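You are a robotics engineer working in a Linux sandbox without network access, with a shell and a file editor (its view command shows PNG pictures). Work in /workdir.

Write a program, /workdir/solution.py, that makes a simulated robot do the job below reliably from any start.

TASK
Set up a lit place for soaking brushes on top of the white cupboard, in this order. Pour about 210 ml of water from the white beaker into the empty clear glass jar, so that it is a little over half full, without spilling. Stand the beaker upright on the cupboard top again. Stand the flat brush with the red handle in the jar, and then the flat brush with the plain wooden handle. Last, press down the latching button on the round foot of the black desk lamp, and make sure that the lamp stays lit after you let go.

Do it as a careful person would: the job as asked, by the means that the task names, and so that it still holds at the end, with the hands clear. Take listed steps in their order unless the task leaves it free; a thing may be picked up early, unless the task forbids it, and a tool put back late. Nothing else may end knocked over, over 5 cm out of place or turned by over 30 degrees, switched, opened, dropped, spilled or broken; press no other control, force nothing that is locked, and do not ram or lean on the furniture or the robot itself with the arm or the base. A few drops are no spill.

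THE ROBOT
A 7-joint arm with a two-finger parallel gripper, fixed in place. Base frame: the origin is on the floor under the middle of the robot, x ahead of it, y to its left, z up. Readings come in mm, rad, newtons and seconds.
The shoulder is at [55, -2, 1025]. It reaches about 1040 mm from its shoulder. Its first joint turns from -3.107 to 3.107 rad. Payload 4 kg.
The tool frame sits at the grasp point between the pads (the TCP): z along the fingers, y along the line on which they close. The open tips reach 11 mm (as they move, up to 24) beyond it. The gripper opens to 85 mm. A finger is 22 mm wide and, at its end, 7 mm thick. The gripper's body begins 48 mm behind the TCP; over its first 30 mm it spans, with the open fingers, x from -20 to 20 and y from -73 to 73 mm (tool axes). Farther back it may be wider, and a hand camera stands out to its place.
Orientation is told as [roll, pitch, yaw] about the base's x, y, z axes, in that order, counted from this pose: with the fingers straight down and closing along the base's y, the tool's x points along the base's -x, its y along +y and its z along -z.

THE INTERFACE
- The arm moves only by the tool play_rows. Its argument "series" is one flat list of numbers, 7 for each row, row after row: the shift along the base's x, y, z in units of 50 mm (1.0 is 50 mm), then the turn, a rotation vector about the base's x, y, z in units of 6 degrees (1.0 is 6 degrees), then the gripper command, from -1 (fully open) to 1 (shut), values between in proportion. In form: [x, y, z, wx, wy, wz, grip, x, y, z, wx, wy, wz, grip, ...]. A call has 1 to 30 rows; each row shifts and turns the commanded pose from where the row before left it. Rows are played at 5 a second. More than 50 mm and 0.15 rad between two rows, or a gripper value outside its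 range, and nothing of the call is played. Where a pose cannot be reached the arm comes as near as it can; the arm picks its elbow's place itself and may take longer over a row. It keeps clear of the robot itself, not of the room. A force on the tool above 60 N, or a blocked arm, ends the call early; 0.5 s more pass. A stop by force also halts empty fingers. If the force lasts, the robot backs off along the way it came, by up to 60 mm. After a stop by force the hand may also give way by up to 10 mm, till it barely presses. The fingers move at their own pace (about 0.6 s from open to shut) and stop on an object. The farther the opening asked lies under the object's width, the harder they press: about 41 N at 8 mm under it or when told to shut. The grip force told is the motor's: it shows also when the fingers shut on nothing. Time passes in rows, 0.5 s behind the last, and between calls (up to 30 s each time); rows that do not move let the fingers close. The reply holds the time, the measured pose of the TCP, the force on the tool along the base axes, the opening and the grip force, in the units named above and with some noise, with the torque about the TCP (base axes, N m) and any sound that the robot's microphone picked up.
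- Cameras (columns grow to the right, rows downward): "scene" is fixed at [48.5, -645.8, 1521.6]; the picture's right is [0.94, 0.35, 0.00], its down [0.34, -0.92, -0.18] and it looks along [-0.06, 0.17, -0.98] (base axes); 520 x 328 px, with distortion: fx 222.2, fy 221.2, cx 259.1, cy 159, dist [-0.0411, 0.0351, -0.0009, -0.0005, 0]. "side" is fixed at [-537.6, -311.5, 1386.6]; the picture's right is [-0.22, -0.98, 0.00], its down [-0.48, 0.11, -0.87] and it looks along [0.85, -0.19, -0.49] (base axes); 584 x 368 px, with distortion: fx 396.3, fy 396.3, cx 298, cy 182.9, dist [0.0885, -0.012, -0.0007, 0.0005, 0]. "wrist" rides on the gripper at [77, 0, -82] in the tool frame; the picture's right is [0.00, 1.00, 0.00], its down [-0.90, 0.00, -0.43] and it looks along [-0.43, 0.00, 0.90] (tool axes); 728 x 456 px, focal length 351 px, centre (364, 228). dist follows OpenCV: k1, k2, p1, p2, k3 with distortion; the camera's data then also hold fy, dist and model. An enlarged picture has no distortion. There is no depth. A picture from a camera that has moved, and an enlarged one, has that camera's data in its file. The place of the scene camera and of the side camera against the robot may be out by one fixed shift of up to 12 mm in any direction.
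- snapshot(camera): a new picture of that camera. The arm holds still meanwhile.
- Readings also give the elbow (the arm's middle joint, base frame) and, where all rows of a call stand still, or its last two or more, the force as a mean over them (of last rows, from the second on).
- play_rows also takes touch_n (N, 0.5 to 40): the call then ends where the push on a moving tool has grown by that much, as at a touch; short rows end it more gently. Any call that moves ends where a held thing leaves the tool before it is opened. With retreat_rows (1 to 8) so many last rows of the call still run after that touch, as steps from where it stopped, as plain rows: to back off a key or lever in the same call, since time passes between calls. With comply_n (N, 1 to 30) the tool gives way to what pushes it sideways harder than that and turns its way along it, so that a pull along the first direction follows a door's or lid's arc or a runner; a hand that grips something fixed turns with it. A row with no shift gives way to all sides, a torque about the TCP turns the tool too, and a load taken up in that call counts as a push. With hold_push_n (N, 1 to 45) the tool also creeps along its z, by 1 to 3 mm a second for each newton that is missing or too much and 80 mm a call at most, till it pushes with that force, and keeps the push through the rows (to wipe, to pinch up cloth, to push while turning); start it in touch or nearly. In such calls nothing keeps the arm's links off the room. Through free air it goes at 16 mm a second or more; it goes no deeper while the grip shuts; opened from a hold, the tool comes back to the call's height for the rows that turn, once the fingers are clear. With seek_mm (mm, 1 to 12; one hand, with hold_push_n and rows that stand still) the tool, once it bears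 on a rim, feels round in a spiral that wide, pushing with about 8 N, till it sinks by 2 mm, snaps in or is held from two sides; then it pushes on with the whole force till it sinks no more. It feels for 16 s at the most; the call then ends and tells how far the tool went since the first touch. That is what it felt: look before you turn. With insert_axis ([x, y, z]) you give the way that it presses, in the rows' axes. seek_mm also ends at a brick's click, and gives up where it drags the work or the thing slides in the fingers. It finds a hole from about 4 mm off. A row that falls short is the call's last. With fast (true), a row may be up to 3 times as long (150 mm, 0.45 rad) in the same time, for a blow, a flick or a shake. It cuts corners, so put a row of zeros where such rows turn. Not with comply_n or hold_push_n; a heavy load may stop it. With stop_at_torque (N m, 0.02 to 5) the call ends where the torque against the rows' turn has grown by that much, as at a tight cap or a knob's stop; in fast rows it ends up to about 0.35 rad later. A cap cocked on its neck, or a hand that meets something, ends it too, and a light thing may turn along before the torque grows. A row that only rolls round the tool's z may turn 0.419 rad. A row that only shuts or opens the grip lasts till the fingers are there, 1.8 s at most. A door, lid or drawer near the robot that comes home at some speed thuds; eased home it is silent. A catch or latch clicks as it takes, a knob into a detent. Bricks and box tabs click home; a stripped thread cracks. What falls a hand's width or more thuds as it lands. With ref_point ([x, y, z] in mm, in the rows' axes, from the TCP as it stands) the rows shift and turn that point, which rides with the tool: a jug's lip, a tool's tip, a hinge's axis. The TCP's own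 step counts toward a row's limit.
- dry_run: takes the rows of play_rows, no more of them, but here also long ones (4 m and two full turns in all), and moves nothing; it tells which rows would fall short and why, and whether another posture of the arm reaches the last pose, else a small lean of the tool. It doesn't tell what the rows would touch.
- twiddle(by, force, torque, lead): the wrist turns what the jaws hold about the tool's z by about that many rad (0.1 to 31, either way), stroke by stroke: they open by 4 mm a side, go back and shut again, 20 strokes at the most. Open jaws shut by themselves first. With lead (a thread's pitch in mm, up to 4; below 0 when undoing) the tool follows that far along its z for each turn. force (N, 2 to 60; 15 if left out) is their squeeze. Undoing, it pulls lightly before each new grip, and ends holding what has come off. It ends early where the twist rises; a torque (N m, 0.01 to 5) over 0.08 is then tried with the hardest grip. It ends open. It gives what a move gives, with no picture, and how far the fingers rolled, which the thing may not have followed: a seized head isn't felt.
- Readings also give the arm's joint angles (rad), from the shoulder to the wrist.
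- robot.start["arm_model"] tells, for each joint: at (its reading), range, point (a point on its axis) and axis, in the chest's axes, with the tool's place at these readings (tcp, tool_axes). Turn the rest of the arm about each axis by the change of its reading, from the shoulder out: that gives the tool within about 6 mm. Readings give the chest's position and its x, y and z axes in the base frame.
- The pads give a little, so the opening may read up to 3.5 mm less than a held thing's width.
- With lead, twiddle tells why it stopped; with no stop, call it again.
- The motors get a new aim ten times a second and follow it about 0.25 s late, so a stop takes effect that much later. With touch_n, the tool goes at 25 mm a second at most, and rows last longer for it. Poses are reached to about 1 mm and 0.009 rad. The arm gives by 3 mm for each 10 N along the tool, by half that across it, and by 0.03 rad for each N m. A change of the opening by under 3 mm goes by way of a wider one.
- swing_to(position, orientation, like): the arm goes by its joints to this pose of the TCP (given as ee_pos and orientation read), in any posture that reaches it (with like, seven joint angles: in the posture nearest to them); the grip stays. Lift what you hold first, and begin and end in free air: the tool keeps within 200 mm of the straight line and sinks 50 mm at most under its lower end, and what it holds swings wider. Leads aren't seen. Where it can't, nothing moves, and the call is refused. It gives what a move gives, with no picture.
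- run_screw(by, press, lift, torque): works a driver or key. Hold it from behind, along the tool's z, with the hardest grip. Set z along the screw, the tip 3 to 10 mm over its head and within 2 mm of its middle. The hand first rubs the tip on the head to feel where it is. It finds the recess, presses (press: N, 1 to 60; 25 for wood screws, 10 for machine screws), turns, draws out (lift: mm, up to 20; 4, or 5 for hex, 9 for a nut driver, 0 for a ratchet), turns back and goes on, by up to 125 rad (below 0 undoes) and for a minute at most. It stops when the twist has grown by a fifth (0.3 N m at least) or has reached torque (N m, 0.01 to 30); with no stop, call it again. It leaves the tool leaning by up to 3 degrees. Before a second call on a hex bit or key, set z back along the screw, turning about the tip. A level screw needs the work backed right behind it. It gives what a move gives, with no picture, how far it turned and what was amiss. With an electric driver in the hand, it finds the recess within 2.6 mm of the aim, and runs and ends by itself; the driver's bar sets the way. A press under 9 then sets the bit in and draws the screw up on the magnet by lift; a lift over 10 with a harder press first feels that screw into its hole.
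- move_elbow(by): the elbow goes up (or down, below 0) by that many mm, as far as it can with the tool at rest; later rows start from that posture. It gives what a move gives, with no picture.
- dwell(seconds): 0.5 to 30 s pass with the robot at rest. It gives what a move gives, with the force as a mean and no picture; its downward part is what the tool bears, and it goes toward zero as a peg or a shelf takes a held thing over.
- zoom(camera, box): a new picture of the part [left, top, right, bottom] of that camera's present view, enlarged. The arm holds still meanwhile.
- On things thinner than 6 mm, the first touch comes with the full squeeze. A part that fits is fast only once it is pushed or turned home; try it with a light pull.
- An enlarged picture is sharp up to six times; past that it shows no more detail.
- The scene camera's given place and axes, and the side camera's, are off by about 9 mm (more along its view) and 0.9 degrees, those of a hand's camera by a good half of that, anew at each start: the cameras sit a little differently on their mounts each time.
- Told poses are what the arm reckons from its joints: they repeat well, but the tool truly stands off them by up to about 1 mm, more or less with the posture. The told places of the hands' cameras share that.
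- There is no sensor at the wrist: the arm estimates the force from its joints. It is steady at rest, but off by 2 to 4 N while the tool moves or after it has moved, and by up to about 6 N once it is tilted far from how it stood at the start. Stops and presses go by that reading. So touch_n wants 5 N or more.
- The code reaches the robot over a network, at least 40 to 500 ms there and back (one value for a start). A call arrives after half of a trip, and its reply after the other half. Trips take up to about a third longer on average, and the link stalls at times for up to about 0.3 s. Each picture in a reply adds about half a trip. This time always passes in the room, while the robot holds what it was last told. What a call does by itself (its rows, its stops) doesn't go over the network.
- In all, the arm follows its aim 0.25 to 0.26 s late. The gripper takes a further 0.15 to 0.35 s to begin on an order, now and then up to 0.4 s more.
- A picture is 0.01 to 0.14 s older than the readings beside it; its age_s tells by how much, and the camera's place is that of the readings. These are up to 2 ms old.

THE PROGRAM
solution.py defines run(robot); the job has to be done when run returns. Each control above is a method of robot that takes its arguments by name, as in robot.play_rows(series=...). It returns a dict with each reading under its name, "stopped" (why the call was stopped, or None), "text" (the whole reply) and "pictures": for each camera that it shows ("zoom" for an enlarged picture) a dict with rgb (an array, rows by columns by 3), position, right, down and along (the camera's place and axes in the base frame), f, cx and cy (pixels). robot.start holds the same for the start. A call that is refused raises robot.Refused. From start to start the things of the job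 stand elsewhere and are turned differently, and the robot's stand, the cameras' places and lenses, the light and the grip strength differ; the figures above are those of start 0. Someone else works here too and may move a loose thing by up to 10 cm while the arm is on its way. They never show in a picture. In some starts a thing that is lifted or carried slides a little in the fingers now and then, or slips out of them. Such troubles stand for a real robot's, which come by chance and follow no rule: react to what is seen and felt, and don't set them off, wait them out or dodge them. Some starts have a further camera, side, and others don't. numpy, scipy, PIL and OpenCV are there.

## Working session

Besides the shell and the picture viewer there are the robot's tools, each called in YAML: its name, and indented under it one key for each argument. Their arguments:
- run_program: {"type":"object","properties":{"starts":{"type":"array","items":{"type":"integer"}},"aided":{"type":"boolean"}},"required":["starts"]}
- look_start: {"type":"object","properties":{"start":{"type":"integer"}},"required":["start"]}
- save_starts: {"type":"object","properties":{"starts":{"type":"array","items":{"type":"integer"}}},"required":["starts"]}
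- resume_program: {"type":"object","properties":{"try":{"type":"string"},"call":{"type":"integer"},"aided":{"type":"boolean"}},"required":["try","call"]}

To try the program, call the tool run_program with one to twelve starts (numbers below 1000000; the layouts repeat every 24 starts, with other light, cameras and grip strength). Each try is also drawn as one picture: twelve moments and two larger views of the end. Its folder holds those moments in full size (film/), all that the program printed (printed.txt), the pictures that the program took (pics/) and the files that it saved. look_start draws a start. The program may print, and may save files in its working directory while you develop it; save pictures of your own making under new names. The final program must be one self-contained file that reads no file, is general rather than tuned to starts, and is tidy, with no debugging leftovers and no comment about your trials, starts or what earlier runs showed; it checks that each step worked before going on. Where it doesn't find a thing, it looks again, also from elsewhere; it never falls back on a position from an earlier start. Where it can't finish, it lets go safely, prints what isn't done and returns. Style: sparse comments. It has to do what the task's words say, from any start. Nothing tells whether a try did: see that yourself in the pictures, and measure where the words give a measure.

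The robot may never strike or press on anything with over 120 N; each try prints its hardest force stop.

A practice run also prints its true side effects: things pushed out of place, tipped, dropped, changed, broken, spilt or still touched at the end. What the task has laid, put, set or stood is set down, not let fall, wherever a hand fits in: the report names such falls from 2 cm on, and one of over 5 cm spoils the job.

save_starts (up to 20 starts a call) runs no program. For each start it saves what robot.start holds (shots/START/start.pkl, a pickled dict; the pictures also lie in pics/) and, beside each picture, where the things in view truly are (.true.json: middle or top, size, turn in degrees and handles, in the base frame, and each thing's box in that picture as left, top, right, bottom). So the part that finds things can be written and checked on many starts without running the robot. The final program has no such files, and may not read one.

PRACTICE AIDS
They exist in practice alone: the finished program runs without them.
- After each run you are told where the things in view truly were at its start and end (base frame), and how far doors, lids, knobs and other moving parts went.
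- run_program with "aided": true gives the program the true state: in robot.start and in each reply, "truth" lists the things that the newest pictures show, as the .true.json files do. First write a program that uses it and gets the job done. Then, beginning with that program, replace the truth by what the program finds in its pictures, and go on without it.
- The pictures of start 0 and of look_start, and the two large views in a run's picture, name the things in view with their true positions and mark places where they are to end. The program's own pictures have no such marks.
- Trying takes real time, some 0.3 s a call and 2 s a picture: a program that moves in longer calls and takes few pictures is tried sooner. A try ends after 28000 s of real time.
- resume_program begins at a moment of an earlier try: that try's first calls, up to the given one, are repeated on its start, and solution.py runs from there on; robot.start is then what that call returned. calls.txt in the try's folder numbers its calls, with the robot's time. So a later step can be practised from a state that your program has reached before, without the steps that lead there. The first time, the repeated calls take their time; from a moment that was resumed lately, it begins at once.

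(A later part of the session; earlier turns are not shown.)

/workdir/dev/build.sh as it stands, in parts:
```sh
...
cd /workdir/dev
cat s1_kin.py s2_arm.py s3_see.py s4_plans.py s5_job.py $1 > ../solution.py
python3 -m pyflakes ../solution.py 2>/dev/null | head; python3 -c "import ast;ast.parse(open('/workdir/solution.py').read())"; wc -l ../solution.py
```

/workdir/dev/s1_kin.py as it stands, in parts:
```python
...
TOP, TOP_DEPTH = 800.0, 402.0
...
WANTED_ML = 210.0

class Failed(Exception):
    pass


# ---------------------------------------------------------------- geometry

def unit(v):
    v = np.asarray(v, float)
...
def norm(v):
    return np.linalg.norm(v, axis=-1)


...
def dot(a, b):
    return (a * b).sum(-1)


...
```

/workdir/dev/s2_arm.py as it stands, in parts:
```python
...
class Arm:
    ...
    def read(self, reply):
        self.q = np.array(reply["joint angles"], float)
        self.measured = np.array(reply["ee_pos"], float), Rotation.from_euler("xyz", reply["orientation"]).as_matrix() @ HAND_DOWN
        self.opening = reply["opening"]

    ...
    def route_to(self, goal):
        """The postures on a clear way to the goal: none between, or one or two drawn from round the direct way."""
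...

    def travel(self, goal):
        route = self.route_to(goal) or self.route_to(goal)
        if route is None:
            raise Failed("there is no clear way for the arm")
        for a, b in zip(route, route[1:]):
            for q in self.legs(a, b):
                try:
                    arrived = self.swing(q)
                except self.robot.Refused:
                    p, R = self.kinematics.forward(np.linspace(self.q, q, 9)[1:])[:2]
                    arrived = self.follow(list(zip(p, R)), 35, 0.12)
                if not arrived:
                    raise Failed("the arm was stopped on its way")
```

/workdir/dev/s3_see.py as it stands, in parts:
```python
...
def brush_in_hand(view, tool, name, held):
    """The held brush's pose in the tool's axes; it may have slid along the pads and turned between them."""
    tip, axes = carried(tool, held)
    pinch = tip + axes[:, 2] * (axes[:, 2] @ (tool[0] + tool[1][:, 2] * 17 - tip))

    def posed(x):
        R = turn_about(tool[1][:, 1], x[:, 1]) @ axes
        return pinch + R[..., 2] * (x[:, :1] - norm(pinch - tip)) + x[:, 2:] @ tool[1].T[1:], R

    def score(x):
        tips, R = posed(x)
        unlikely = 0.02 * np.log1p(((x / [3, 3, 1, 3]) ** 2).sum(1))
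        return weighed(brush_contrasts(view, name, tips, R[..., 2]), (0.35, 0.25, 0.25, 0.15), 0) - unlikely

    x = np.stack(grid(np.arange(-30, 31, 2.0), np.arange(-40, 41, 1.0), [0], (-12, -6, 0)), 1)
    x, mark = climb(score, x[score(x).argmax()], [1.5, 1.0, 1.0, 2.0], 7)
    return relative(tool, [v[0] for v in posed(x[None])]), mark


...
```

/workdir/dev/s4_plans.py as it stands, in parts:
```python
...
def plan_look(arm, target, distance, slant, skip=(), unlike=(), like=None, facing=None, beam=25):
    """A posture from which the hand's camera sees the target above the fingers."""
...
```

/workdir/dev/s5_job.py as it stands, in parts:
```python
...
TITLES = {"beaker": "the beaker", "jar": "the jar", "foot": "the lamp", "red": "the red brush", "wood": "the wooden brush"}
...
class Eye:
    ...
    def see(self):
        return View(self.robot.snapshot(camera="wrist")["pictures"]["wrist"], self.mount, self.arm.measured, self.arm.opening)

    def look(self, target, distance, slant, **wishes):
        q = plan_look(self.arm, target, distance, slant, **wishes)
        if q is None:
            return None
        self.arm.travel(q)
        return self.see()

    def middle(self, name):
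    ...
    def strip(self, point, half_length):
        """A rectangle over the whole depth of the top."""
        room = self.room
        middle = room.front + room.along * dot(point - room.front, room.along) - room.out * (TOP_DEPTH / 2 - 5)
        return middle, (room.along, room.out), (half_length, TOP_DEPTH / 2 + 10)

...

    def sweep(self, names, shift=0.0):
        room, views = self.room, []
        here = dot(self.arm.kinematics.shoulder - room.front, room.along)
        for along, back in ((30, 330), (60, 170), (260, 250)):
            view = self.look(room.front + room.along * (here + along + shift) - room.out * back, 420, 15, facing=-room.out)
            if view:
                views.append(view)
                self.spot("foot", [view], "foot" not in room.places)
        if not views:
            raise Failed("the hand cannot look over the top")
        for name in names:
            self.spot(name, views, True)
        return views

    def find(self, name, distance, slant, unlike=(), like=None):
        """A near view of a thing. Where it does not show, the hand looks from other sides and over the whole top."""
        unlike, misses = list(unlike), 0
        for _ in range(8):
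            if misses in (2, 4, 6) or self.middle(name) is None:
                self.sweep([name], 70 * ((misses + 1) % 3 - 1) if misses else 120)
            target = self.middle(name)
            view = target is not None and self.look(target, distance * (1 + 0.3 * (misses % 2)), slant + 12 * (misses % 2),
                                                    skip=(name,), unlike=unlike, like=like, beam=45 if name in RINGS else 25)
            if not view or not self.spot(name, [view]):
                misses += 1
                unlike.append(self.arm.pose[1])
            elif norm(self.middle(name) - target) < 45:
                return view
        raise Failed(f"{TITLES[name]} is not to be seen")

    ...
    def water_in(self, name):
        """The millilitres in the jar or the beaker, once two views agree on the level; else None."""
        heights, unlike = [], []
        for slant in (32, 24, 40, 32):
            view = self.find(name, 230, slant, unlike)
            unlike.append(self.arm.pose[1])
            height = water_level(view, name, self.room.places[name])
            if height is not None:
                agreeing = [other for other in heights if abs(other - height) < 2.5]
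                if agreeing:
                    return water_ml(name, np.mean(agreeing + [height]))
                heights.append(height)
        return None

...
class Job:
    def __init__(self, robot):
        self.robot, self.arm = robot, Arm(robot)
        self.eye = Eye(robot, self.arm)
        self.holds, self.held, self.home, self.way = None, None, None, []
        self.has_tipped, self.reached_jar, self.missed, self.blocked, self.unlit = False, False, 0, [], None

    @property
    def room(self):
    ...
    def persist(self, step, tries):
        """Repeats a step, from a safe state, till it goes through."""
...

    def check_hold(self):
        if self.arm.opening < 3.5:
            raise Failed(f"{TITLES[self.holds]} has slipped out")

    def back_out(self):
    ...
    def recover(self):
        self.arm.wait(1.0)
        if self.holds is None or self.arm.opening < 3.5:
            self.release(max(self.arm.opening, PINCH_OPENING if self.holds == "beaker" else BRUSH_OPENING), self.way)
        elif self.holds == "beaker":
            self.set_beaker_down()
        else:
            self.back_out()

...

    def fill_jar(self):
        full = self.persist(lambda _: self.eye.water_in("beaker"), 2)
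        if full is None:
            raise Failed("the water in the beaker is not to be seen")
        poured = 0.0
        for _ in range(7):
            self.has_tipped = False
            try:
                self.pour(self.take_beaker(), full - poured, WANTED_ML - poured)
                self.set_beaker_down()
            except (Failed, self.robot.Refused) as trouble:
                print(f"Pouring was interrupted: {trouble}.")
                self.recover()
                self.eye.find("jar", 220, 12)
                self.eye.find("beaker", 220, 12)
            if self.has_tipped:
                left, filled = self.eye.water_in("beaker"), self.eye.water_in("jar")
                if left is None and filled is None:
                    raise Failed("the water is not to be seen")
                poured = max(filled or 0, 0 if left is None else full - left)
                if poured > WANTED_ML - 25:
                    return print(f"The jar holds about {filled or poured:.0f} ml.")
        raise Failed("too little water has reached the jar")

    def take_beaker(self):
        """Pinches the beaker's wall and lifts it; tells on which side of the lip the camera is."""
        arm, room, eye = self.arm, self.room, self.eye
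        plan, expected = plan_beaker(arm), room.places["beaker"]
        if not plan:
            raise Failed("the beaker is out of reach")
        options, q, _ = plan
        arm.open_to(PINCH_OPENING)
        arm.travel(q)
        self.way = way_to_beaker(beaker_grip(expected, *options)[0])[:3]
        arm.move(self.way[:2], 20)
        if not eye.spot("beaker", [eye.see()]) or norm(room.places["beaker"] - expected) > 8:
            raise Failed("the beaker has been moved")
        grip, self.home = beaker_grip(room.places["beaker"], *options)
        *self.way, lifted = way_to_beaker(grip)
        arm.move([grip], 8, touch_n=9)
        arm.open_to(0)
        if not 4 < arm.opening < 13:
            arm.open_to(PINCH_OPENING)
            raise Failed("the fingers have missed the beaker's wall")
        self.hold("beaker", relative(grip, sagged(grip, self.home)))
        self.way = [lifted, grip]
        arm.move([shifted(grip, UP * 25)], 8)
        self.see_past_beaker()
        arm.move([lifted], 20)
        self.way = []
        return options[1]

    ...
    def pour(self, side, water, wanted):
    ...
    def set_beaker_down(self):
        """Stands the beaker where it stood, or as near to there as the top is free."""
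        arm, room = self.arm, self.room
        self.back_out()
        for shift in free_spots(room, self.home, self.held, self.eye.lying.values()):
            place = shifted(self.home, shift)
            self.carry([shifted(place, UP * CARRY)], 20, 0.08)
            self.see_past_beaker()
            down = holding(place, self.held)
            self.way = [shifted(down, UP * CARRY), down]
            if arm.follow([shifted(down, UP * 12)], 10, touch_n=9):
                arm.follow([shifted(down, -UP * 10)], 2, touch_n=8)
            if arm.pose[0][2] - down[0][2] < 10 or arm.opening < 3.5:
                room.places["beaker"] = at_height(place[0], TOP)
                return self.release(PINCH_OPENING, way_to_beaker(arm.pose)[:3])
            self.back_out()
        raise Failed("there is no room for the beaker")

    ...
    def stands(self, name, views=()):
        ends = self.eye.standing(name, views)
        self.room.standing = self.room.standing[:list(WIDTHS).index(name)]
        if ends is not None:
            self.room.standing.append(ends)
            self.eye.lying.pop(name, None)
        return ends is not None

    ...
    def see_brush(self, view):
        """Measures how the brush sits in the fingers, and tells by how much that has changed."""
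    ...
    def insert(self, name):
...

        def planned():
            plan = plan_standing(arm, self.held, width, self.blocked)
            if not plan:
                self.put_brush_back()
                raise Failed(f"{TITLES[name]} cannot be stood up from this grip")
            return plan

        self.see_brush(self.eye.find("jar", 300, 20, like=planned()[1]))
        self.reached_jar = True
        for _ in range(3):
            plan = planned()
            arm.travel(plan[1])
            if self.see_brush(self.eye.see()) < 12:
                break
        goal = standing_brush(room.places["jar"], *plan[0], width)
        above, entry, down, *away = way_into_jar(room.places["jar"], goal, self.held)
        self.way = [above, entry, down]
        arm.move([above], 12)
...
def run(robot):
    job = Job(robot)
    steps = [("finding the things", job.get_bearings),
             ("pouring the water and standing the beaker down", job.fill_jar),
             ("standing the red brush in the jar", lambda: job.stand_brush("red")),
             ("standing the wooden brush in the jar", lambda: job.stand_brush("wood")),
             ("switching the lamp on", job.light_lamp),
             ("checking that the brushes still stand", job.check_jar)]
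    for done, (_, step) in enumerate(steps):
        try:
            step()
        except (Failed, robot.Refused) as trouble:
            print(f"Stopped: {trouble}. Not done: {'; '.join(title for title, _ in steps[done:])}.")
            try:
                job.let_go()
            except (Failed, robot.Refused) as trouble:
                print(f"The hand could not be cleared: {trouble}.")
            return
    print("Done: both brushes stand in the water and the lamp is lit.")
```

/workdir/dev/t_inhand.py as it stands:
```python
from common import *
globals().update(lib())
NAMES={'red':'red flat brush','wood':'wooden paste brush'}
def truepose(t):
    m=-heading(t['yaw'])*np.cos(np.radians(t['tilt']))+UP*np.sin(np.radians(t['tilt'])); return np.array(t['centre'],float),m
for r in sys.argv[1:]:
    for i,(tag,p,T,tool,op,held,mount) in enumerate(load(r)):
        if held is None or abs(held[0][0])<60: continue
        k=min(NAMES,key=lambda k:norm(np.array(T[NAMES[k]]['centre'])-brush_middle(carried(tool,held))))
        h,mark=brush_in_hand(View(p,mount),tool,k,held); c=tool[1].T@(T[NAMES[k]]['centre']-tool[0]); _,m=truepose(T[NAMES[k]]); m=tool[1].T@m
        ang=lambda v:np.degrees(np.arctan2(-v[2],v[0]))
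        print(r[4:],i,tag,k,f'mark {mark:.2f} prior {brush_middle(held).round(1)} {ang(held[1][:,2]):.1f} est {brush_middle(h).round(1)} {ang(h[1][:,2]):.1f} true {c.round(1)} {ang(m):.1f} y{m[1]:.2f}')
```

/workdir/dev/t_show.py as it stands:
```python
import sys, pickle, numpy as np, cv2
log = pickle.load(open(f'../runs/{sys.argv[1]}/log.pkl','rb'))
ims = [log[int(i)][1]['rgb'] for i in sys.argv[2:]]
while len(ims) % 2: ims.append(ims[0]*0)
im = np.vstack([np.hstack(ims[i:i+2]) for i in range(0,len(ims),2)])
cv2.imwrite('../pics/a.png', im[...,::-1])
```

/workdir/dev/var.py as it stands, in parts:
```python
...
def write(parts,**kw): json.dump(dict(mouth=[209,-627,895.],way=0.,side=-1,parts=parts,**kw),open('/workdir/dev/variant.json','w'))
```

View /workdir/pics/a.png

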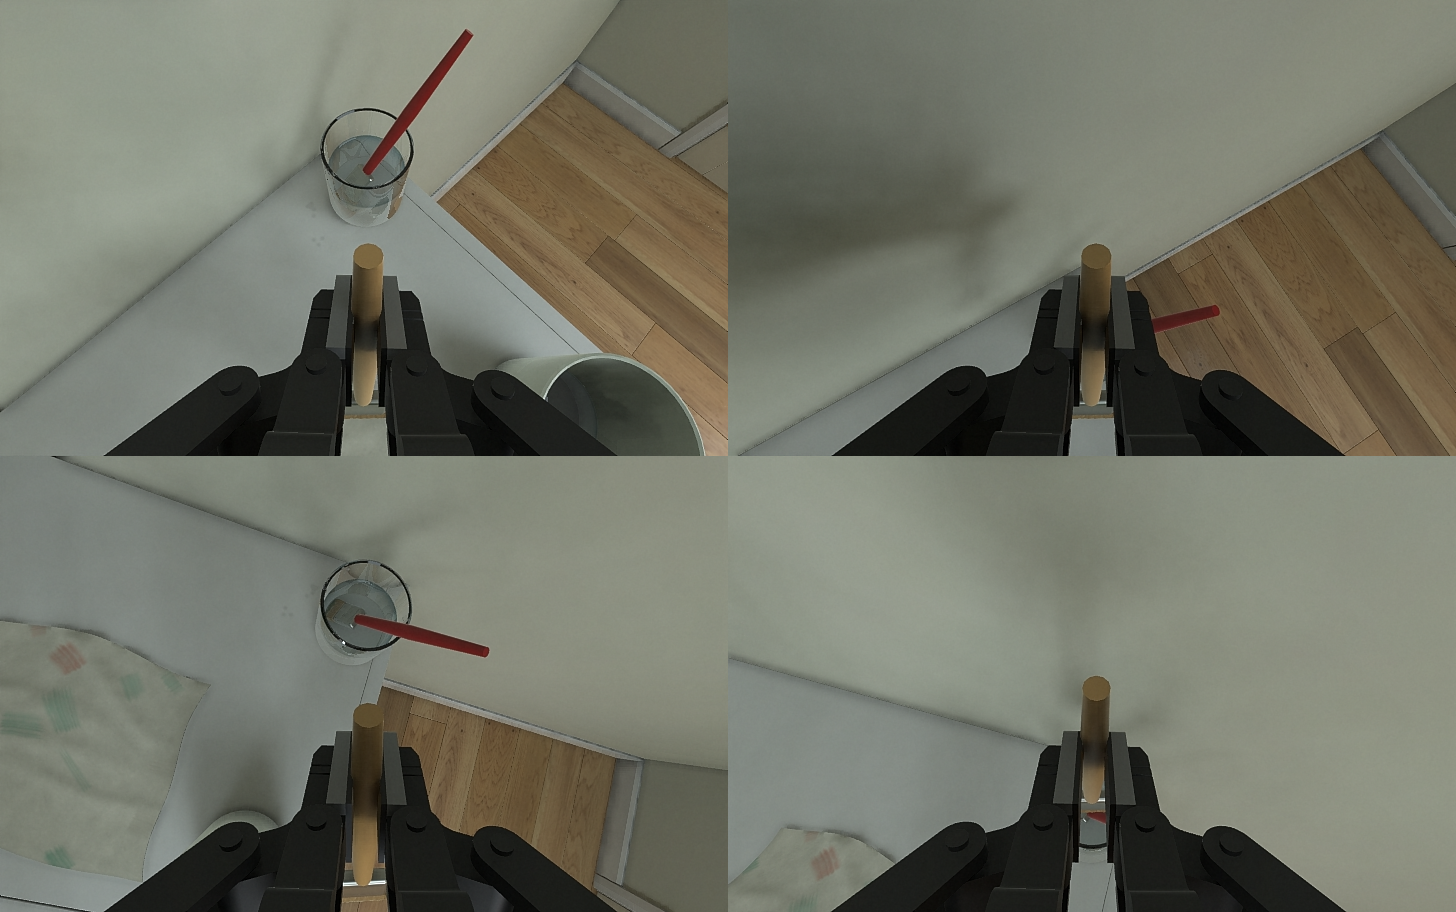

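```bash
cd /workdir/dev; sed -i 's/\[0\], (-12, -6, 0)), 1)/[0], np.arange(-25, 6, 5)), 1)/' s3_see.py; grep -n "np.arange(-25, 6, 5)" s3_see.py; time python3 t_inhand.py $(cd ../runs; ls -d 019_* 018_* 2>/dev/null | while read r; do [ -f $r/log.pkl ] && echo $r; done) 2>&1 | awk '{print}' | cut -c1-170
```

```text
374:    x = np.stack(grid(np.arange(-30, 31, 2.0), np.arange(-40, 41, 1.0), [0], np.arange(-25, 6, 5)), 1)
start121 21 insert/find red mark 0.77 prior [-39.4   0.   31.6] 12.0 est [-38.4   0.9  38.4] 19.2 true [-37.8   0.1  37.3] 19.4 y-0.00
start121 22 stand_brush/insert red mark 0.66 prior [-38.4   0.9  38.4] 19.2 est [-38.2   1.   41.2] 21.8 true [-36.7  -0.2  39.7] 23.5 y-0.02
start121 27 insert/find wood mark 0.52 prior [-47.4  -0.6  42.2] 20.2 est [-45.2   0.5  53.6] 32.2 true [-42.8  -0.2  50.4] 31.9 y0.00
start121 28 stand_brush/insert wood mark 0.52 prior [-45.2   0.5  53.6] 32.2 est [-45.2   0.5  53.4] 32.3 true [-43.2  -0.6  50.9] 32.2 y0.00
start122 27 insert/find red mark 0.60 prior [-43.1  -0.2  50. ] 30.1 est [-46.7   0.2  53. ] 31.1 true [-47.1  -0.8  53.7] 30.6 y0.00
start122 28 stand_brush/insert red mark 0.62 prior [-46.7   0.2  53. ] 31.1 est [-47.3   0.2  52.9] 31.3 true [-48.   -0.2  53.5] 30.1 y0.01
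start122 35 insert/find wood mark 0.87 prior [-47.2   0.4  41.4] 19.9 est [-47.7   0.9  42.5] 21.0 true [-47.6   1.3  42. ] 20.5 y0.00
start122 36 stand_brush/insert wood mark 0.79 prior [-47.7   0.9  42.5] 21.0 est [-48.7   0.6  42.8] 20.6 true [-48.2  -0.   41.7] 14.1 y-0.02
start124 23 insert/find red mark 0.69 prior [-46.9   0.4  42.2] 20.0 est [-46.6   0.6  46.8] 25.4 true [-49.6  -0.5  47.8] 26.3 y-0.02
start124 24 stand_brush/insert red mark 0.65 prior [-46.6   0.6  46.8] 25.4 est [-49.    0.6  48.1] 25.0 true [-49.1   0.6  47.9] -29.5 y0.11
start124 31 insert/find wood mark 0.71 prior [-47.1  -0.1  41.8] 19.9 est [-51.2   0.6  44.3] 22.1 true [-51.3  -0.   42.5] 22.3 y-0.01
start124 32 stand_brush/insert wood mark 0.67 prior [-51.2   0.6  44.3] 22.1 est [-52.9   0.5  44.3] 22.9 true [-51.7   0.   43. ] 22.1 y0.00
start126 24 insert/find red mark 0.76 prior [-46.6  -0.1  42.3] 19.9 est [-46.7   0.3  46.9] 23.3 true [-45.9  -0.4  44.1] 98.2 y-0.27
start126 25 stand_brush/insert red mark 0.76 prior [-46.7   0.3  46.9] 23.3 est [-46.9   0.   46.8] 23.3 true [-45.3  -0.5  45. ] 23.3 y-0.00
start126 30 insert/find wood mark 0.82 prior [-39.9  -0.5  30.9] 12.0 est [-40.1  -0.3  31.8] 12.9 true [-40.9  -0.4  30.9] 16.2 y-0.02
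start126 31 stand_brush/insert wood mark 0.79 prior [-40.1  -0.3  31.8] 12.9 est [-42.1  -0.4  30.7] 13.9 true [-42.1   0.3  30.7] 3.9 y-0.01
start127 23 insert/find red mark 0.73 prior [-47.    0.6  41.9] 20.1 est [-48.4   0.6  43.4] 20.9 true [-49.8   0.   42.5] 20.6 y-0.00
start127 24 stand_brush/insert red mark 0.72 prior [-48.4   0.6  43.4] 20.9 est [-48.7   0.4  43.5] 20.9 true [-48.9  -0.1  42.7] 20.0 y0.00
start127 31 insert/find wood mark 0.68 prior [-46.6   0.4  42.3] 20.0 est [-46.3   0.8  49. ] 25.1 true [-45.8   0.5  46.8] 27.4 y0.02
start127 32 stand_brush/insert wood mark 0.61 prior [-46.3   0.8  49. ] 25.1 est [-49.3   0.1  49.1] 27.9 true [-47.5  -0.2  45.8] 14.0 y0.00
start96 23 insert/find red mark 0.86 prior [-47.5   0.2  42.1] 20.2 est [-47.3   0.   42.6] 21.1 true [-47.8   0.1  42.1] 26.3 y-0.05
start96 24 stand_brush/insert red mark 0.76 prior [-47.3   0.   42.6] 21.1 est [-48.6   0.2  42.8] 21.0 true [-48.    0.3  42. ] 23.7 y-0.03
start96 29 insert/find wood mark 0.85 prior [-47.1   0.2  42. ] 19.9 est [-46.9   0.4  42.8] 20.8 true [-45.8  -0.2  40.6] 20.8 y0.00
start96 30 stand_brush/insert wood mark 0.72 prior [-46.9   0.4  42.8] 20.8 est [-47.4   0.3  42.7] 21.0 true [-46.3  -0.2  41.6] 20.9 y0.00
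start123 21 insert/find red mark 0.86 prior [-47.5  -0.1  41.4] 20.1 est [-47.7  -0.3  42.2] 21.2 true [-48.7   0.3  41.5] 26.5 y0.04
start123 22 stand_brush/insert red mark 0.83 prior [-47.7  -0.3  42.2] 21.2 est [-48.1  -0.3  41.6] 21.3 true [-48.4  -0.5  41.4] 22.9 y0.02
start123 29 insert/find wood mark 0.81 prior [-46.2  -0.   41.8] 20.0 est [-46.3   0.2  42.9] 21.9 true [-46.    0.2  41.5] 21.6 y-0.00
start123 30 stand_brush/insert wood mark 0.66 prior [-46.1   0.1  42.5] 22.1 est [-49.4  -0.3  44.1] 23.3 true [-47.9   0.4  41.2] 24.0 y-0.00
start125 26 insert/find red mark 0.74 prior [-47.4  -0.4  41.1] 19.9 est [-50.7   0.3  44.4] 19.8 true [-47.9  -1.1  41.4] 19.7 y0.01
start125 27 stand_brush/insert red mark 0.74 prior [-50.7   0.3  44.4] 19.8 est [-50.2   0.4  44.3] 19.6 true [-46.6  -0.3  41.7] 20.6 y0.01
start125 32 insert/find wood mark 0.76 prior [-28.2   0.1  34.5] 20.1 est [-27.9   0.   32. ] 22.9 true [-27.9   0.3  35.5] 20.3 y-0.01
start125 33 stand_brush/insert wood mark 0.72 prior [-28.8  -0.1  34.1] 21.8 est [-29.2  -0.1  34.4] 21.4 true [-27.8   0.9  34.3] 19.9 y-0.00
start129 23 insert/find red mark 0.80 prior [-46.5   0.1  41.4] 20.0 est [-48.4  -1.8  43.9] 20.1 true [-46.7  -0.7  41.4] 26.4 y0.04
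start129 24 stand_brush/insert red mark 0.80 prior [-48.4  -1.8  43.9] 20.1 est [-49.7  -1.2  43.7] 20.4 true [-48.3   0.   41.6] 20.0 y-0.00
start129 31 insert/find wood mark 0.58 prior [-47.4  -0.1  41.2] 20.0 est [-50.7  -0.1  47.6] 25.0 true [-46.1  -0.7  42.4] 25.7 y-0.00
start129 32 stand_brush/insert wood mark 0.61 prior [-50.7  -0.1  47.6] 25.0 est [-50.7  -0.2  47.4] 25.1 true [-46.2   0.   41.9] 25.9 y0.00
start130 23 insert/find red mark 0.86 prior [-39.8   0.1  31. ] 12.0 est [-41.1   0.1  31.5] 13.0 true [-40.    0.1  31.1] 15.0 y-0.02
start130 24 stand_brush/insert red mark 0.78 prior [-41.1   0.1  31.5] 13.0 est [-41.4   0.5  32.4] 12.6 true [-40.7   0.3  32. ] 15.7 y-0.03
start130 31 insert/find wood mark 0.73 prior [-47.   -0.7  40.7] 19.8 est [-47.3  -0.4  41.7] 20.9 true [-46.9  -0.1  41.8] 19.7 y0.00
start130 32 stand_brush/insert wood mark 0.68 prior [-47.3  -0.4  41.7] 20.9 est [-47.5   0.   41.9] 20.8 true [-46.9  -0.1  41.5] 19.7 y0.00
start131 21 insert/find red mark 0.87 prior [-39.5   0.1  31.3] 12.1 est [-40.3   0.1  32.7] 13.3 true [-39.6   0.9  32.3] 12.7 y-0.00
start131 22 stand_brush/insert red mark 0.85 prior [-40.3   0.1  32.7] 13.3 est [-41.2   0.   33. ] 12.9 true [-40.5   0.9  32.1] 12.5 y0.00
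start131 27 insert/find wood mark 0.79 prior [-46.6   0.3  41.8] 20.0 est [-46.3   0.3  43. ] 20.8 true [-45.8   1.4  41.4] 22.4 y-0.01
start131 28 stand_brush/insert wood mark 0.66 prior [-46.3   0.3  43. ] 20.8 est [-45.2   0.8  43.6] 25.6 true [-47.6   2.   44.2] 8.7 y-0.01
start132 23 insert/find red mark 0.66 prior [-46.8  -0.3  41.3] 19.9 est [-46.2   0.3  46. ] 25.0 true [-45.6   0.5  45.5] 24.4 y0.00
start132 24 stand_brush/insert red mark 0.61 prior [-46.2   0.3  46. ] 25.0 est [-47.    0.4  46.3] 24.9 true [-45.5  -0.3  45. ] -29.8 y0.00
start132 31 insert/find wood mark 0.70 prior [-46.1  -0.6  42.6] 20.1 est [-47.5  -0.4  44.5] 22.2 true [-46.3  -0.2  42.2] 21.6 y0.00
start132 32 stand_brush/insert wood mark 0.63 prior [-47.5  -0.4  44.5] 22.2 est [-48.6  -0.3  46.4] 24.2 true [-46.2  -0.3  42.8] 12.4 y0.01
start133 21 insert/find red mark 0.88 prior [-39.4   0.6  31.6] 12.0 est [-39.9   0.8  32.3] 12.4 true [-39.3   0.4  31.8] 12.7 y-0.00
start133 22 stand_brush/insert red mark 0.87 prior [-39.9   0.8  32.3] 12.4 est [-40.4   1.1  33.5] 12.4 true [-39.9   0.5  31.8] 12.6 y-0.01
start133 32 insert/find wood mark 0.60 prior [-46.5  -0.5  41.8] 20.0 est [-47.1  -0.6  42.2] 20.7 true [-46.8  -0.9  41.9] 27.1 y0.05
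start133 33 stand_brush/insert wood mark 0.76 prior [-47.3  -0.6  42.3] 20.6 est [-48.6  -0.6  42.6] 20.9 true [-46.6  -0.   42.1] 12.6 y-0.00
start134 21 insert/find red mark 0.75 prior [-47.4   0.   41.5] 19.9 est [-47.   -0.8  42.9] 20.7 true [-47.5  -0.7  42. ] 27.4 y0.05
start134 22 stand_brush/insert red mark 0.87 prior [-47.   -0.8  42.9] 20.7 est [-48.8  -0.7  43.6] 20.4 true [-47.5  -0.3  42.1] 20.6 y0.00
start134 27 insert/find wood mark 0.74 prior [-46.7   0.3  41.8] 19.9 est [-47.1   0.4  42.1] 20.1 true [-46.1  -0.6  41.8] 20.6 y-0.00
start134 28 stand_brush/insert wood mark 0.69 prior [-47.1   0.4  42.1] 20.1 est [-47.2   0.5  42.2] 20.2 true [-46.9  -0.1  41.6] 12.3 y0.02
start135 24 insert/find red mark 0.72 prior [-46.2  -0.1  42. ] 20.1 est [-47.9  -1.3  43.7] 20.6 true [-47.6  -1.2  42.7] 20.6 y0.00
start135 25 stand_brush/insert red mark 0.69 prior [-46.7  -1.2  42.3] 21.4 est [-47.5  -1.5  42.3] 21.4 true [-48.2  -0.9  41.8] 20.5 y0.01
start135 32 insert/find wood mark 0.64 prior [-46.1  -0.3  41.9] 20.1 est [-46.8   0.   43. ] 21.1 true [-47.4  -0.6  42.6] 20.7 y0.01
start135 33 stand_brush/insert wood mark 0.61 prior [-46.8   0.   43. ] 21.1 est [-47.4  -0.2  42.9] 20.7 true [-47.5  -0.3  41.9] 20.2 y0.01
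start136 21 insert/find red mark 0.88 prior [-40.    0.4  31.2] 11.9 est [-40.2   0.7  31.2] 13.0 true [-40.3  -0.4  31.2] 14.0 y-0.01
start136 22 stand_brush/insert red mark 0.82 prior [-40.5   0.7  31.7] 12.6 est [-40.9   0.7  32. ] 12.6 true [-40.5  -0.7  31.6] 14.4 y-0.02
start136 35 insert/find wood mark 0.48 prior [-47.5   0.4  40.4] 19.8 est [-48.7   0.4  30.9] 28.7 true [-52.2  -0.6  34.7] 26.7 y-0.00
start136 36 stand_brush/insert wood mark 0.56 prior [-24.1   0.2  44.3] 46.6 est [-24.2   0.4  45. ] 47.2 true [-52.4   0.3  35.1] 26.6 y-0.00
start136 37 insert/find wood mark 0.63 prior [-24.2   0.4  45. ] 47.2 est [-58.9  -0.3  29.9] 22.5 true [-55.7  -0.6  26.9] 24.3 y0.01
start136 48 insert/find wood mark 0.62 prior [-43.    0.   50.1] 30.2 est [-41.8   0.1  54.7] 35.2 true [-42.5  -0.3  54.9] 100.9 y0.46
start136 49 stand_brush/insert wood mark 0.51 prior [-41.8   0.1  54.7] 35.2 est [-41.5  -0.   56.2] 37.1 true [-41.1  -0.2  56.5] 36.4 y0.00
start137 21 insert/find red mark 0.79 prior [-47.4   0.7  41.8] 20.2 est [-48.3   0.6  42.1] 21.3 true [-48.    0.2  42. ] 25.7 y0.03
start137 22 stand_brush/insert red mark 0.80 prior [-48.3   0.6  42.1] 21.3 est [-49.1   0.8  41.7] 21.5 true [-48.2   0.4  42.2] 22.3 y0.01
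start137 29 insert/find wood mark 0.66 prior [-47.1   0.   41.9] 20.0 est [-45.7   0.9  37.5] 24.5 true [-52.2   0.1  43.2] 23.4 y-0.01
start137 30 stand_brush/insert wood mark 0.65 prior [-49.3   1.1  41.8] 23.0 est [-53.5   1.   44.5] 21.9 true [-52.8  -0.5  43.8] 16.8 y0.01
real	0m29.532s
user	0m26.080s
sys	0m3.570s
```

```bash
cd /workdir/dev; for r in ../runs/018_* ../runs/019_*; do echo -n "$(basename $r): "; grep "beaker_in_hand" $r/out.txt | sed -e 's/.*-> //' -e 's/,R)//' | tr -d '\n' | cut -c1-220; echo; done; python3 t_show.py 019_start128 19 20 17 24
```

```text
018_start121: ([  4.86 -45.48  -4.32] ([  5.33 -43.94  -5.83] ([  5.43 -44.31  -6.32] ([  5.27 -43.95  -7.37] ([  5.39 -43.38  -7.13] 

018_start122: ([ 6.62 44.67 -7.49] ([ 5.93 44.87 -6.92] ([ 6.51 45.22 -7.61] ([ 6.54 45.39 -7.73] ([ 6.25 44.61 -7.59] 

018_start124: ([  6.11 -44.16  -3.59] ([  5.91 -44.09  -3.8 ] ([  6.47 -43.92  -5.  ] ([  6.43 -43.87  -4.69] ([  5.99 -43.09  -5.21] 

018_start126: ([ 5.78 44.24 -5.57] ([ 6.21 44.07 -6.26] ([ 6.11 44.85 -4.98] ([ 5.48 46.13 -4.21] ([ 6.25 44.23 -4.58] 

018_start127: ([  6.53 -43.9   -8.05] ([  6.65 -43.75  -8.18] ([  6.73 -43.38  -9.15] ([  6.44 -43.24  -8.53] ([  5.47 -43.79  -7.43] 

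018_start96: ([ 7.43 43.81 -5.47] ([ 7.8  43.83 -5.12] ([ 7.24 45.32 -3.8 ] ([ 7.26 46.28 -3.49] ([ 7.49 43.88 -4.77] 

019_start123: ([  6.11 -44.03  -6.89] ([  5.51 -43.53  -2.28] ([  4.59 -46.46  -0.01] ([  4.9  -47.34   0.05] ([  5.   -45.15  -2.24] 

019_start125: ([ 4.97 43.75 -7.97] ([ 5.03 43.77 -8.39] ([ 5.68 44.14 -8.65] ([ 5.39 44.4  -8.19] ([ 5.39 43.54 -8.01] 

019_start128: ([  6.38 -44.19  -3.81] ([  5.91 -43.18  -4.53] 

019_start129: ([  6.05 -44.22  -5.8 ] ([  5.81 -43.77  -6.  ] None ([  6.39 -40.46 -11.68] ([  6.95 -39.19 -14.05] 

019_start130: ([ 5.43 43.97 -7.16] ([ 6.55 43.4  -6.19] ([ 5.95 43.92 -7.12] ([ 6.16 43.7  -7.45] ([ 5.9  43.89 -7.35] 

019_start131: ([  7.   -43.86  -6.66] ([  5.2  -43.69  -5.68] ([  4.94 -44.37  -4.95] ([  4.92 -42.45  -6.53] ([  4.46 -43.35  -4.89] 

019_start132: ([  4.56 -44.62  -7.52] ([  5.65 -44.33  -3.83] ([  5.44 -43.85  -6.09] ([  5.57 -42.4   -8.11] ([  5.34 -44.68  -5.06] 

019_start133: ([  6.55 -44.86  -6.83] ([  6.45 -45.33  -4.78] ([  2.47 -44.22  -6.21] ([  2.87 -44.04  -5.89] ([  2.86 -45.07  -4.33] 

019_start134: ([  6.83 -45.18  -7.35] ([  4.26 -45.23  -4.32] ([  3.89 -44.61  -3.71] ([  6.14 -45.22  -3.66] ([  4.89 -44.59  -4.32] 

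019_start135: ([  6.15 -44.1   -7.17] ([  6.13 -43.93  -7.35] ([  5.77 -43.78  -8.48] ([  6.15 -43.74  -8.31] ([  5.92 -44.15  -8.36] ([  6.25 -43.67  -9.1 ] ([  6.02 -43.53  -8.84] ([  6.17 -43.17  -8.96] 

019_start136: ([  5.12 -45.21  -6.41] ([  5.75 -45.24  -5.46] ([  5.58 -45.13  -5.56] ([  5.8  -45.34  -5.19] ([  5.8  -45.31  -4.55] 

019_start137: ([ 5.6  44.61 -6.2 ] ([ 5.53 44.28 -4.61] ([ 5.14 46.25 -4.62] ([ 5.13 47.13 -4.12] ([ 4.8  45.03 -5.59] 
```

View /workdir/pics/a.png

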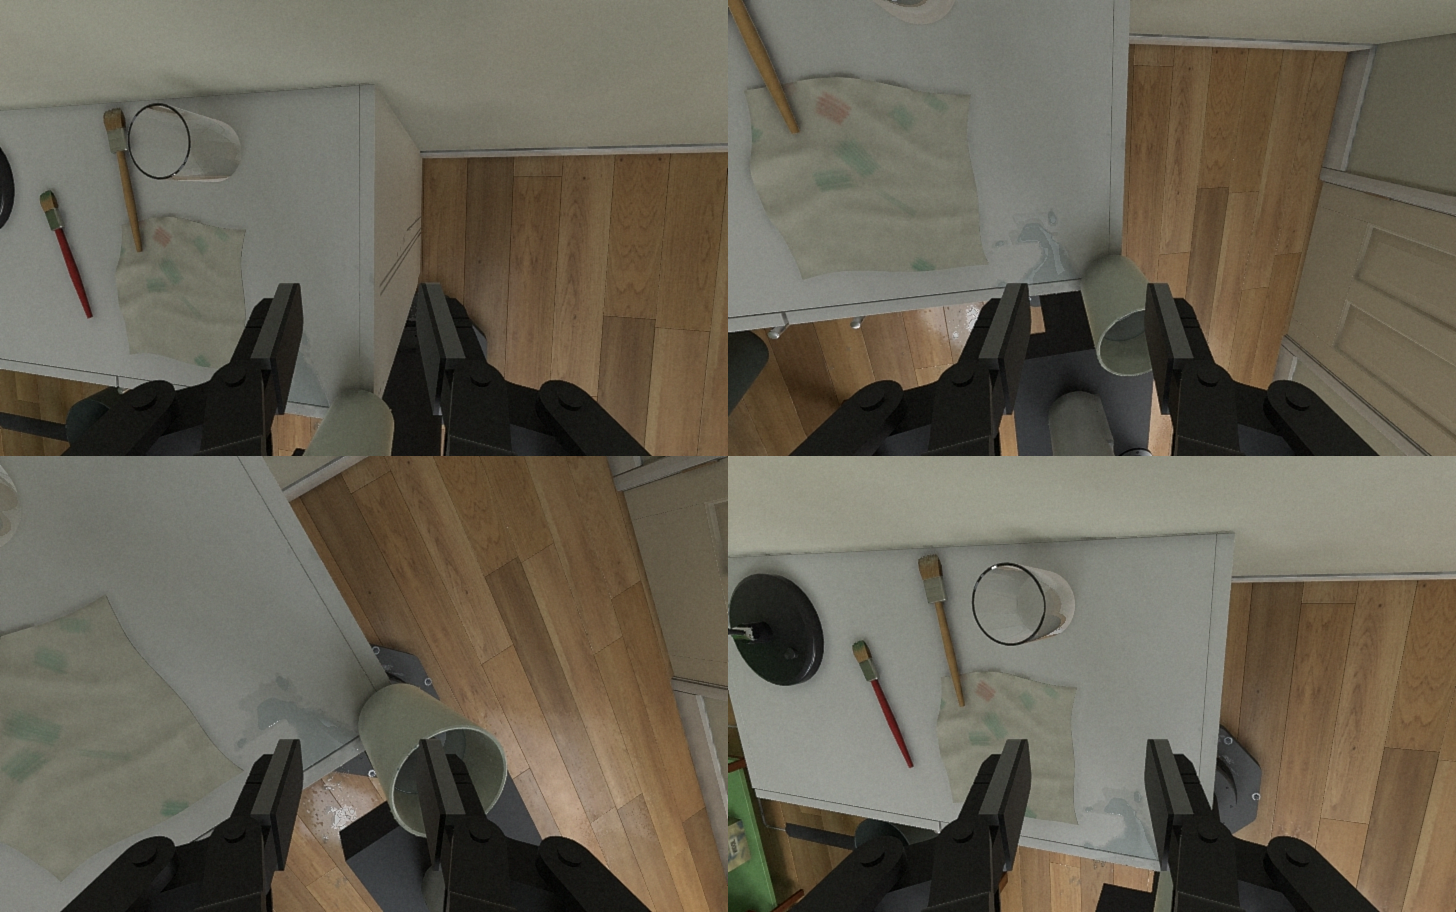

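```bash
cd /workdir/dev; cp -r s1_kin.py s2_arm.py s3_see.py s4_plans.py s5_job.py bak1/; python3 - <<'E'
import re
def sub(f, a, b, n=1):
    s=open(f).read(); assert s.count(a)==n, (f,a,s.count(a)); open(f,'w').write(s.replace(a,b))

sub('s2_arm.py','''    def travel(self, goal):
        route = self.route_to(goal) or self.route_to(goal)
        if route is None:
            raise Failed("there is no clear way for the arm")
''','''    def travel(self, goal):
        route = self.route_to(goal) or self.route_to(goal) or self.route_to(goal)
        if route is None:
            raise NoWay("there is no clear way for the arm")
''')
sub('s1_kin.py','''class Failed(Exception):
    pass
''','''class Failed(Exception):
    pass


class NoWay(Failed):
    pass
''')
sub('s5_job.py','''        q = plan_look(self.arm, target, distance, slant, **wishes)
        if q is None:
            return None
        self.arm.travel(q)
        return self.see()
''','''        """A view of the target, or None if the hand cannot get to a place for one."""
        q = plan_look(self.arm, target, distance, slant, **wishes)
        if q is None:
            return None
        try:
            self.arm.travel(q)
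        except NoWay:
            return None
        return self.see()
''')
sub('s5_job.py','''room.out * (TOP_DEPTH / 2 - 5)
        return middle, (room.along, room.out), (half_length, TOP_DEPTH / 2 + 10)''','''room.out * (TOP_DEPTH / 2 - 15)
        return middle, (room.along, room.out), (half_length, TOP_DEPTH / 2 + 20)''')
sub('s5_job.py','''    def sweep(self, names, shift=0.0):
        room, views = self.room, []
        here = dot(self.arm.kinematics.shoulder - room.front, room.along)
        for along, back in ((30, 330), (60, 170), (260, 250)):
            view = self.look(room.front + room.along * (here + along + shift) - room.out * back, 420, 15, facing=-room.out)
''','''    def sweep(self, names, further=0.0, nearer=0.0):
        """Looks over the top, with the views shifted further along it and nearer to its front by so much."""
        room, views = self.room, []
        start = room.front + room.along * (dot(self.arm.kinematics.shoulder - room.front, room.along) + further)
        for along, back in ((30, 330), (60, 170), (260, 250)):
            view = self.look(start + room.along * along - room.out * (back - nearer), 420, 15, facing=-room.out)
''')
sub('s5_job.py','''                self.sweep([name], 70 * ((misses + 1) % 3 - 1) if misses else 120)
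''','''                self.sweep([name], *((120, 0), (-50, 60), (70, 130), (0, 0))[misses // 2])
''')
sub('s5_job.py','''        self.holds, self.held, self.home, self.way = None, None, None, []
        self.has_tipped, self.reached_jar, self.missed, self.blocked, self.unlit = False, False, 0, [], None
''','''        self.holds, self.held, self.home, self.way = None, None, None, []
        self.has_tipped, self.reached_jar, self.missed, self.blocked = False, False, 0, []
        self.unlit, self.faults = None, []
''')
sub('s5_job.py','''    def check_hold(self):
        if self.arm.opening < 3.5:
            raise Failed(f"{TITLES[self.holds]} has slipped out")
''','''    def has_lost_hold(self):
        return self.holds is not None and self.arm.opening < 2.5

    def check_hold(self):
        if self.has_lost_hold():
            raise Failed("the fingers are empty")
''')
sub('s5_job.py','''        if self.holds is None or self.arm.opening < 3.5:
''','''        if self.has_lost_hold():
            print(f"{TITLES[self.holds].capitalize()} has slipped out of the fingers.")
        if self.holds is None or self.has_lost_hold():
''')
sub('s5_job.py','''< 10 or arm.opening < 3.5:''','''< 10 or self.has_lost_hold():''')
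a=open('s5_job.py').read()
old=a[a.index('    def fill_jar(self):'):a.index('    def take_beaker(self):')]
sub('s5_job.py',old,'''    def fill_jar(self):
        eye, at_first, filled = self.eye, None, 0.0
        for _ in range(7):
            water = self.persist(lambda _: eye.water_in("beaker"), 2) or eye.water_in("beaker")
            if water is None:
                raise Failed("the water in the beaker is not to be seen")
            at_first, self.has_tipped = at_first or water, False
            try:
                self.pour(self.take_beaker(), water, WANTED_ML - filled)
                self.set_beaker_down()
            except (Failed, self.robot.Refused) as trouble:
                print(f"Pouring was interrupted: {trouble}.")
                self.recover()
                self.persist(lambda _: eye.find("jar", 220, 12), 2)
            if not self.has_tipped:
                continue
            left, in_jar = self.persist(lambda _: (eye.water_in("beaker"), eye.water_in("jar")), 2)
            if left is None and in_jar is None:
                raise Failed("the water is not to be seen")
            filled = max(in_jar or 0, 0 if left is None else filled + water - left)
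            if filled > WANTED_ML - 25:
                print(f"The jar holds about {in_jar or filled:.0f} ml.")
                if left and in_jar and at_first - left - in_jar > 20:
                    self.faults.append(f"about {at_first - left - in_jar:.0f} ml of water seem to have been spilled")
                return
        raise Failed("too little water has reached the jar")

''')
sub('s5_job.py','''        self.see_brush(self.eye.find("jar", 300, 20, like=planned()[1]))
        self.reached_jar = True
''','''        expected = room.places["jar"]
        view = self.eye.find("jar", 300, 20, like=planned()[1])
        self.see_brush(view)
        if room.standing and norm(room.places["jar"] - expected) > 10:
            self.stands("red", [view])
        self.reached_jar = True
''')
sub('s5_job.py','''    print("Done: both brushes stand in the water and the lamp is lit.")''','''    print("Both brushes stand in the water and the lamp is lit" + "".join(f", but {fault}" for fault in job.faults) + ".")''')
E
./build.sh trace.py; awk 'length>125' ../solution.py | wc -l; for r in ../runs/019_*; do echo -n "$(basename $r): "; grep "= water_in" $r/out.txt | sed -e 's/.*-> //' | tr '\n' ' '; grep -i -h "ml" $r/printed.txt | head -3 | tr '\n' ' '; echo; done
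```

```text
1779 ../solution.py
30
019_start123: 366.08  161.89  208.01  The jar holds about 208 ml. 
019_start125: 365.21  162.38  206.27  The jar holds about 206 ml. 
019_start128: 364.68  
019_start129: 363.17  211.95  The jar holds about 212 ml. 
019_start130: 364.72  156.05  209.35  The jar holds about 209 ml. 
019_start131: 366.77  153.59  211.13  The jar holds about 211 ml. 
019_start132: 366.00  163.96  208.70  The jar holds about 209 ml. 
019_start133: 363.99  159.22  207.41  The jar holds about 207 ml. 
019_start134: 366.53  164.87  203.84  The jar holds about 204 ml. 
019_start135: 367.23  165.22  207.27  The jar holds about 207 ml. 
019_start136: 365.57  158.66  208.21  The jar holds about 208 ml. 
019_start137: 365.89  162.90  208.85  The jar holds about 209 ml. 
```

```bash
cd /workdir/dev; python3 - <<'E'
def sub(f, a, b, n=1):
    s=open(f).read(); assert s.count(a)==n, (f,a,s.count(a)); open(f,'w').write(s.replace(a,b))
sub('s5_job.py','''eye.water_in("beaker"), 2) or eye.water_in("beaker")
            if water is None:''','''eye.water_in("beaker"), 2) or at_first - filled
            if water <= 0:''')
sub('s5_job.py','eye, at_first, filled = self.eye, None, 0.0','eye, at_first, filled = self.eye, 0.0, 0.0')
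sub('s5_job.py','for slant in (32, 24, 40, 32):','for slant in (32, 24, 40, 32, 20, 36):')
E
awk 'length>120 {print FILENAME":"FNR": "length}' s[1-5]_*.py | wc -l;  awk 'length>120 {print FILENAME":"FNR":"$0}' s[1-5]_*.py; python3 -m black --version; python3 -m yapf --version; python3 -m autopep8 --version; python3 -m pyflakes --version
```

```text
40
s2_arm.py:11:    return np.array([(x, side * (opening / 2 + 3.5), tip - z, 5) for side in (-1, 1) for x in (-6, 6) for z in (5, 17, 30)])
s2_arm.py:67:        return np.min([(self.distance(p[..., None, :] + balls[:, :3] @ np.swapaxes(R, -1, -2), skip) - balls[:, 3]).min(-1)
s2_arm.py:84:        self.measured = np.array(reply["ee_pos"], float), Rotation.from_euler("xyz", reply["orientation"]).as_matrix() @ HAND_DOWN
s2_arm.py:170:        return self.settle(self.robot.swing_to(position=p.tolist(), orientation=orientation.tolist(), like=q.tolist()), (p, R))
s2_arm.py:192:            return np.where(gaps.min(1) < least, np.inf, np.maximum(wanted - gaps, 0).max(1) + 2 * norm(b - a) + 0.08 * overhang)
s2_arm.py:197:            vias += self.chance.normal([0, -0.2, 0, 0, 0, 0, 0], [0.3, 0.25, 0.1, 0.3, 0.25, 0.3, 0.2], vias.shape) * self.chance.uniform(0.3, 1.4, (len(vias), 1))
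s2_arm.py:202:            routes += [(mark, [a, b]) for mark, a, b in zip(out[i] + cost(vias[i], vias[j], 40) + back[j] + 2, vias[i], vias[j])]
s3_see.py:25:    """A picture and its camera. mount holds the camera's shift and turn from its told place, and may be refined later."""
s3_see.py:39:                        "wood": ramp(self.yellow, 0.07, 0.36) * ramp(self.red, -0.05, 0.1) * ramp(self.red - self.yellow, 0.5, 0.25)}
s3_see.py:82:    """The gap between the top and the doors: a thin dark line in white, with the robot and the floor on its outer side."""
s3_see.py:143:RINGS = {"jar": Ring("band", 37.4, JAR_HEIGHT, 2.6, 0.45, least_share=0.38), "foot": Ring("step", FOOT_RADIUS - 1, 12, 5.0, 0.9),
s3_see.py:158:        strength = ring.strength(lambda by: [np.roll(layer, -np.round(way * by).astype(int), (0, 1)) for layer in layers])
s3_see.py:189:        pixels = ring_edges(view, ring._replace(radius=radius), centre, heading(np.arange(0, 360, 4)), max(reach * size, reach, ring.spread))
s3_see.py:202:    strength = ring.widened(view.pixel_size(centre)).strength_along(view, centre, heading(np.arange(0, 360, 3))[:, None], radii)
s3_see.py:270:    inner, outer = (np.clip(ring.strength_along(view, centres[:, None], ways[::2] @ R.swapaxes(1, 2), ring.radius), -0.3, 1)
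s3_see.py:305:        return drop(colour, (middle + rise * near)[:, k, None] + side[:, k, None] * [[-half], [half]], sense * ahead[:, k, None])
s3_see.py:387:        return np.mean([weighed(brush_contrasts(view, name, *line(x), 115)[:2], (0.75, 0.25), 0.15) for view in views], 0) - 0.03 * outside
s3_see.py:397:        rough = rough + np.nan_to_num(view.sample([ndimage.gaussian_filter(thin, 5)], points)[0]) @ np.r_[np.ones(8), -1, -1]
s3_see.py:398:    x, mark = max((climb(score, x[k], [4, 4, 2.5, 2.5], 7) for k in np.argsort(-rough)[:12]), key=lambda found: found[1])
s4_plans.py:59:    merit = (allowed(room.gap([pose], arm.balls()), 15, 40) + in_reach(arm, [pose]) - 0.5 * np.abs(tilt - slant) - 40 * (scale - 1)
s4_plans.py:103:    beside = mouth - 120 * side[..., None] * np.cross(UP, way) + UP * (CARRY + BEAKER_HEIGHT - JAR_HEIGHT), frame(UP, way)
s4_plans.py:121:             + allowed(room.gap(beakers, beaker_balls(), ("beaker", "jar")), 3, 10, 3) - 1.6 * norm(level(mouth - room.places["jar"])))
s4_plans.py:148:    index, swing = grid(np.flatnonzero(np.isfinite(pour_merit) & (pour_merit == best_offset)), (0, -30, 30, -60, 60, -100, 100))
s4_plans.py:178:    return [shifted(backed(grip, 70), UP * 60), backed(grip, 45), grip, shifted(grip, UP * 30), shifted(backed(grip, 30), UP * 130)]
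s4_plans.py:212:    merit = (allowed(room.gap(keys, whole_hand(BRUSH_OPENING)), 4, 20, 1.5) + in_reach(arm, keys) + allowed(inside, 2, 6, 3)
s4_plans.py:216:        gaps = np.minimum(segment_distance(passed, tip, end) - 6, segment_distance(passed, tip, tip + 0.26 * (end - tip)) - 12)
s4_plans.py:248:    return keys, brush_grip_merits(arm, keys) + allowed(lying_gap(pads, others).min(1) - 5, 1, 8, 2) - 1.2 * np.abs(options[2])
s4_plans.py:272:    along, back, azimuth = grid(np.arange(min(ends) + 100, max(ends), 40), np.arange(60, 380, 40), np.arange(0, 360, 20))
s4_plans.py:275:    free = np.min([room.distance(points, ("top",)) - 12, lying_gap(points, others), dot(room.front - points, room.out)], 0).min(1)
s4_plans.py:278:              - 0.04 * norm(points[:, 4] - brush[0] - brush[1][:, 2] * 100) - 2 * norm(turn_between(brush[1], places[1])))
s4_plans.py:288:        clear = room.gap([carried(pose, held) for pose in subdivide([keys[3]] + carry[:2], 40, 0.25)], brush_balls(width), ("top",))
s4_plans.py:289:        more = brush_grip_options(arm, place, others, *options)[1] + allowed(clear, min(room.gap([brush], brush_balls(width), ("top",)) - 1, 8), 8)
s4_plans.py:290:        found = arm.choose(keys + carry, merit + more + allowed(room.gap(subdivide([keys[3]] + carry, 40, 0.25), hand_balls(12)), 4, 15))
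s5_job.py:5:TITLES = {"beaker": "the beaker", "jar": "the jar", "foot": "the lamp", "red": "the red brush", "wood": "the wooden brush"}
s5_job.py:20:        return View(self.robot.snapshot(camera="wrist")["pictures"]["wrist"], self.mount, self.arm.measured, self.arm.opening)
s5_job.py:47:            brush, _, sure = max((search_brush(view, name, *self.strip(view.aim() if anywhere else self.middle(name), 450 if anywhere else 240))
s5_job.py:90:            view = target is not None and self.look(target, distance * (1 + 0.3 * (misses % 2)), slant + 12 * (misses % 2),
s5_job.py:91:                                                    skip=(name,), unlike=unlike, like=like, beam=45 if name in RINGS else 25)
s5_job.py:414:        brush, mark, _ = fit_lying(self.eye.see(), name, brush_middle(expected), -expected[1][:, 2], np.arange(-6, 7, 2.0))
s5_job.py:559:    print("Both brushes stand in the water and the lamp is lit" + "".join(f", but {fault}" for fault in job.faults) + ".")
python3.13: No module named black
python3.13: No module named yapf
python3.13: No module named autopep8
python3.13: No module named pyflakes
```

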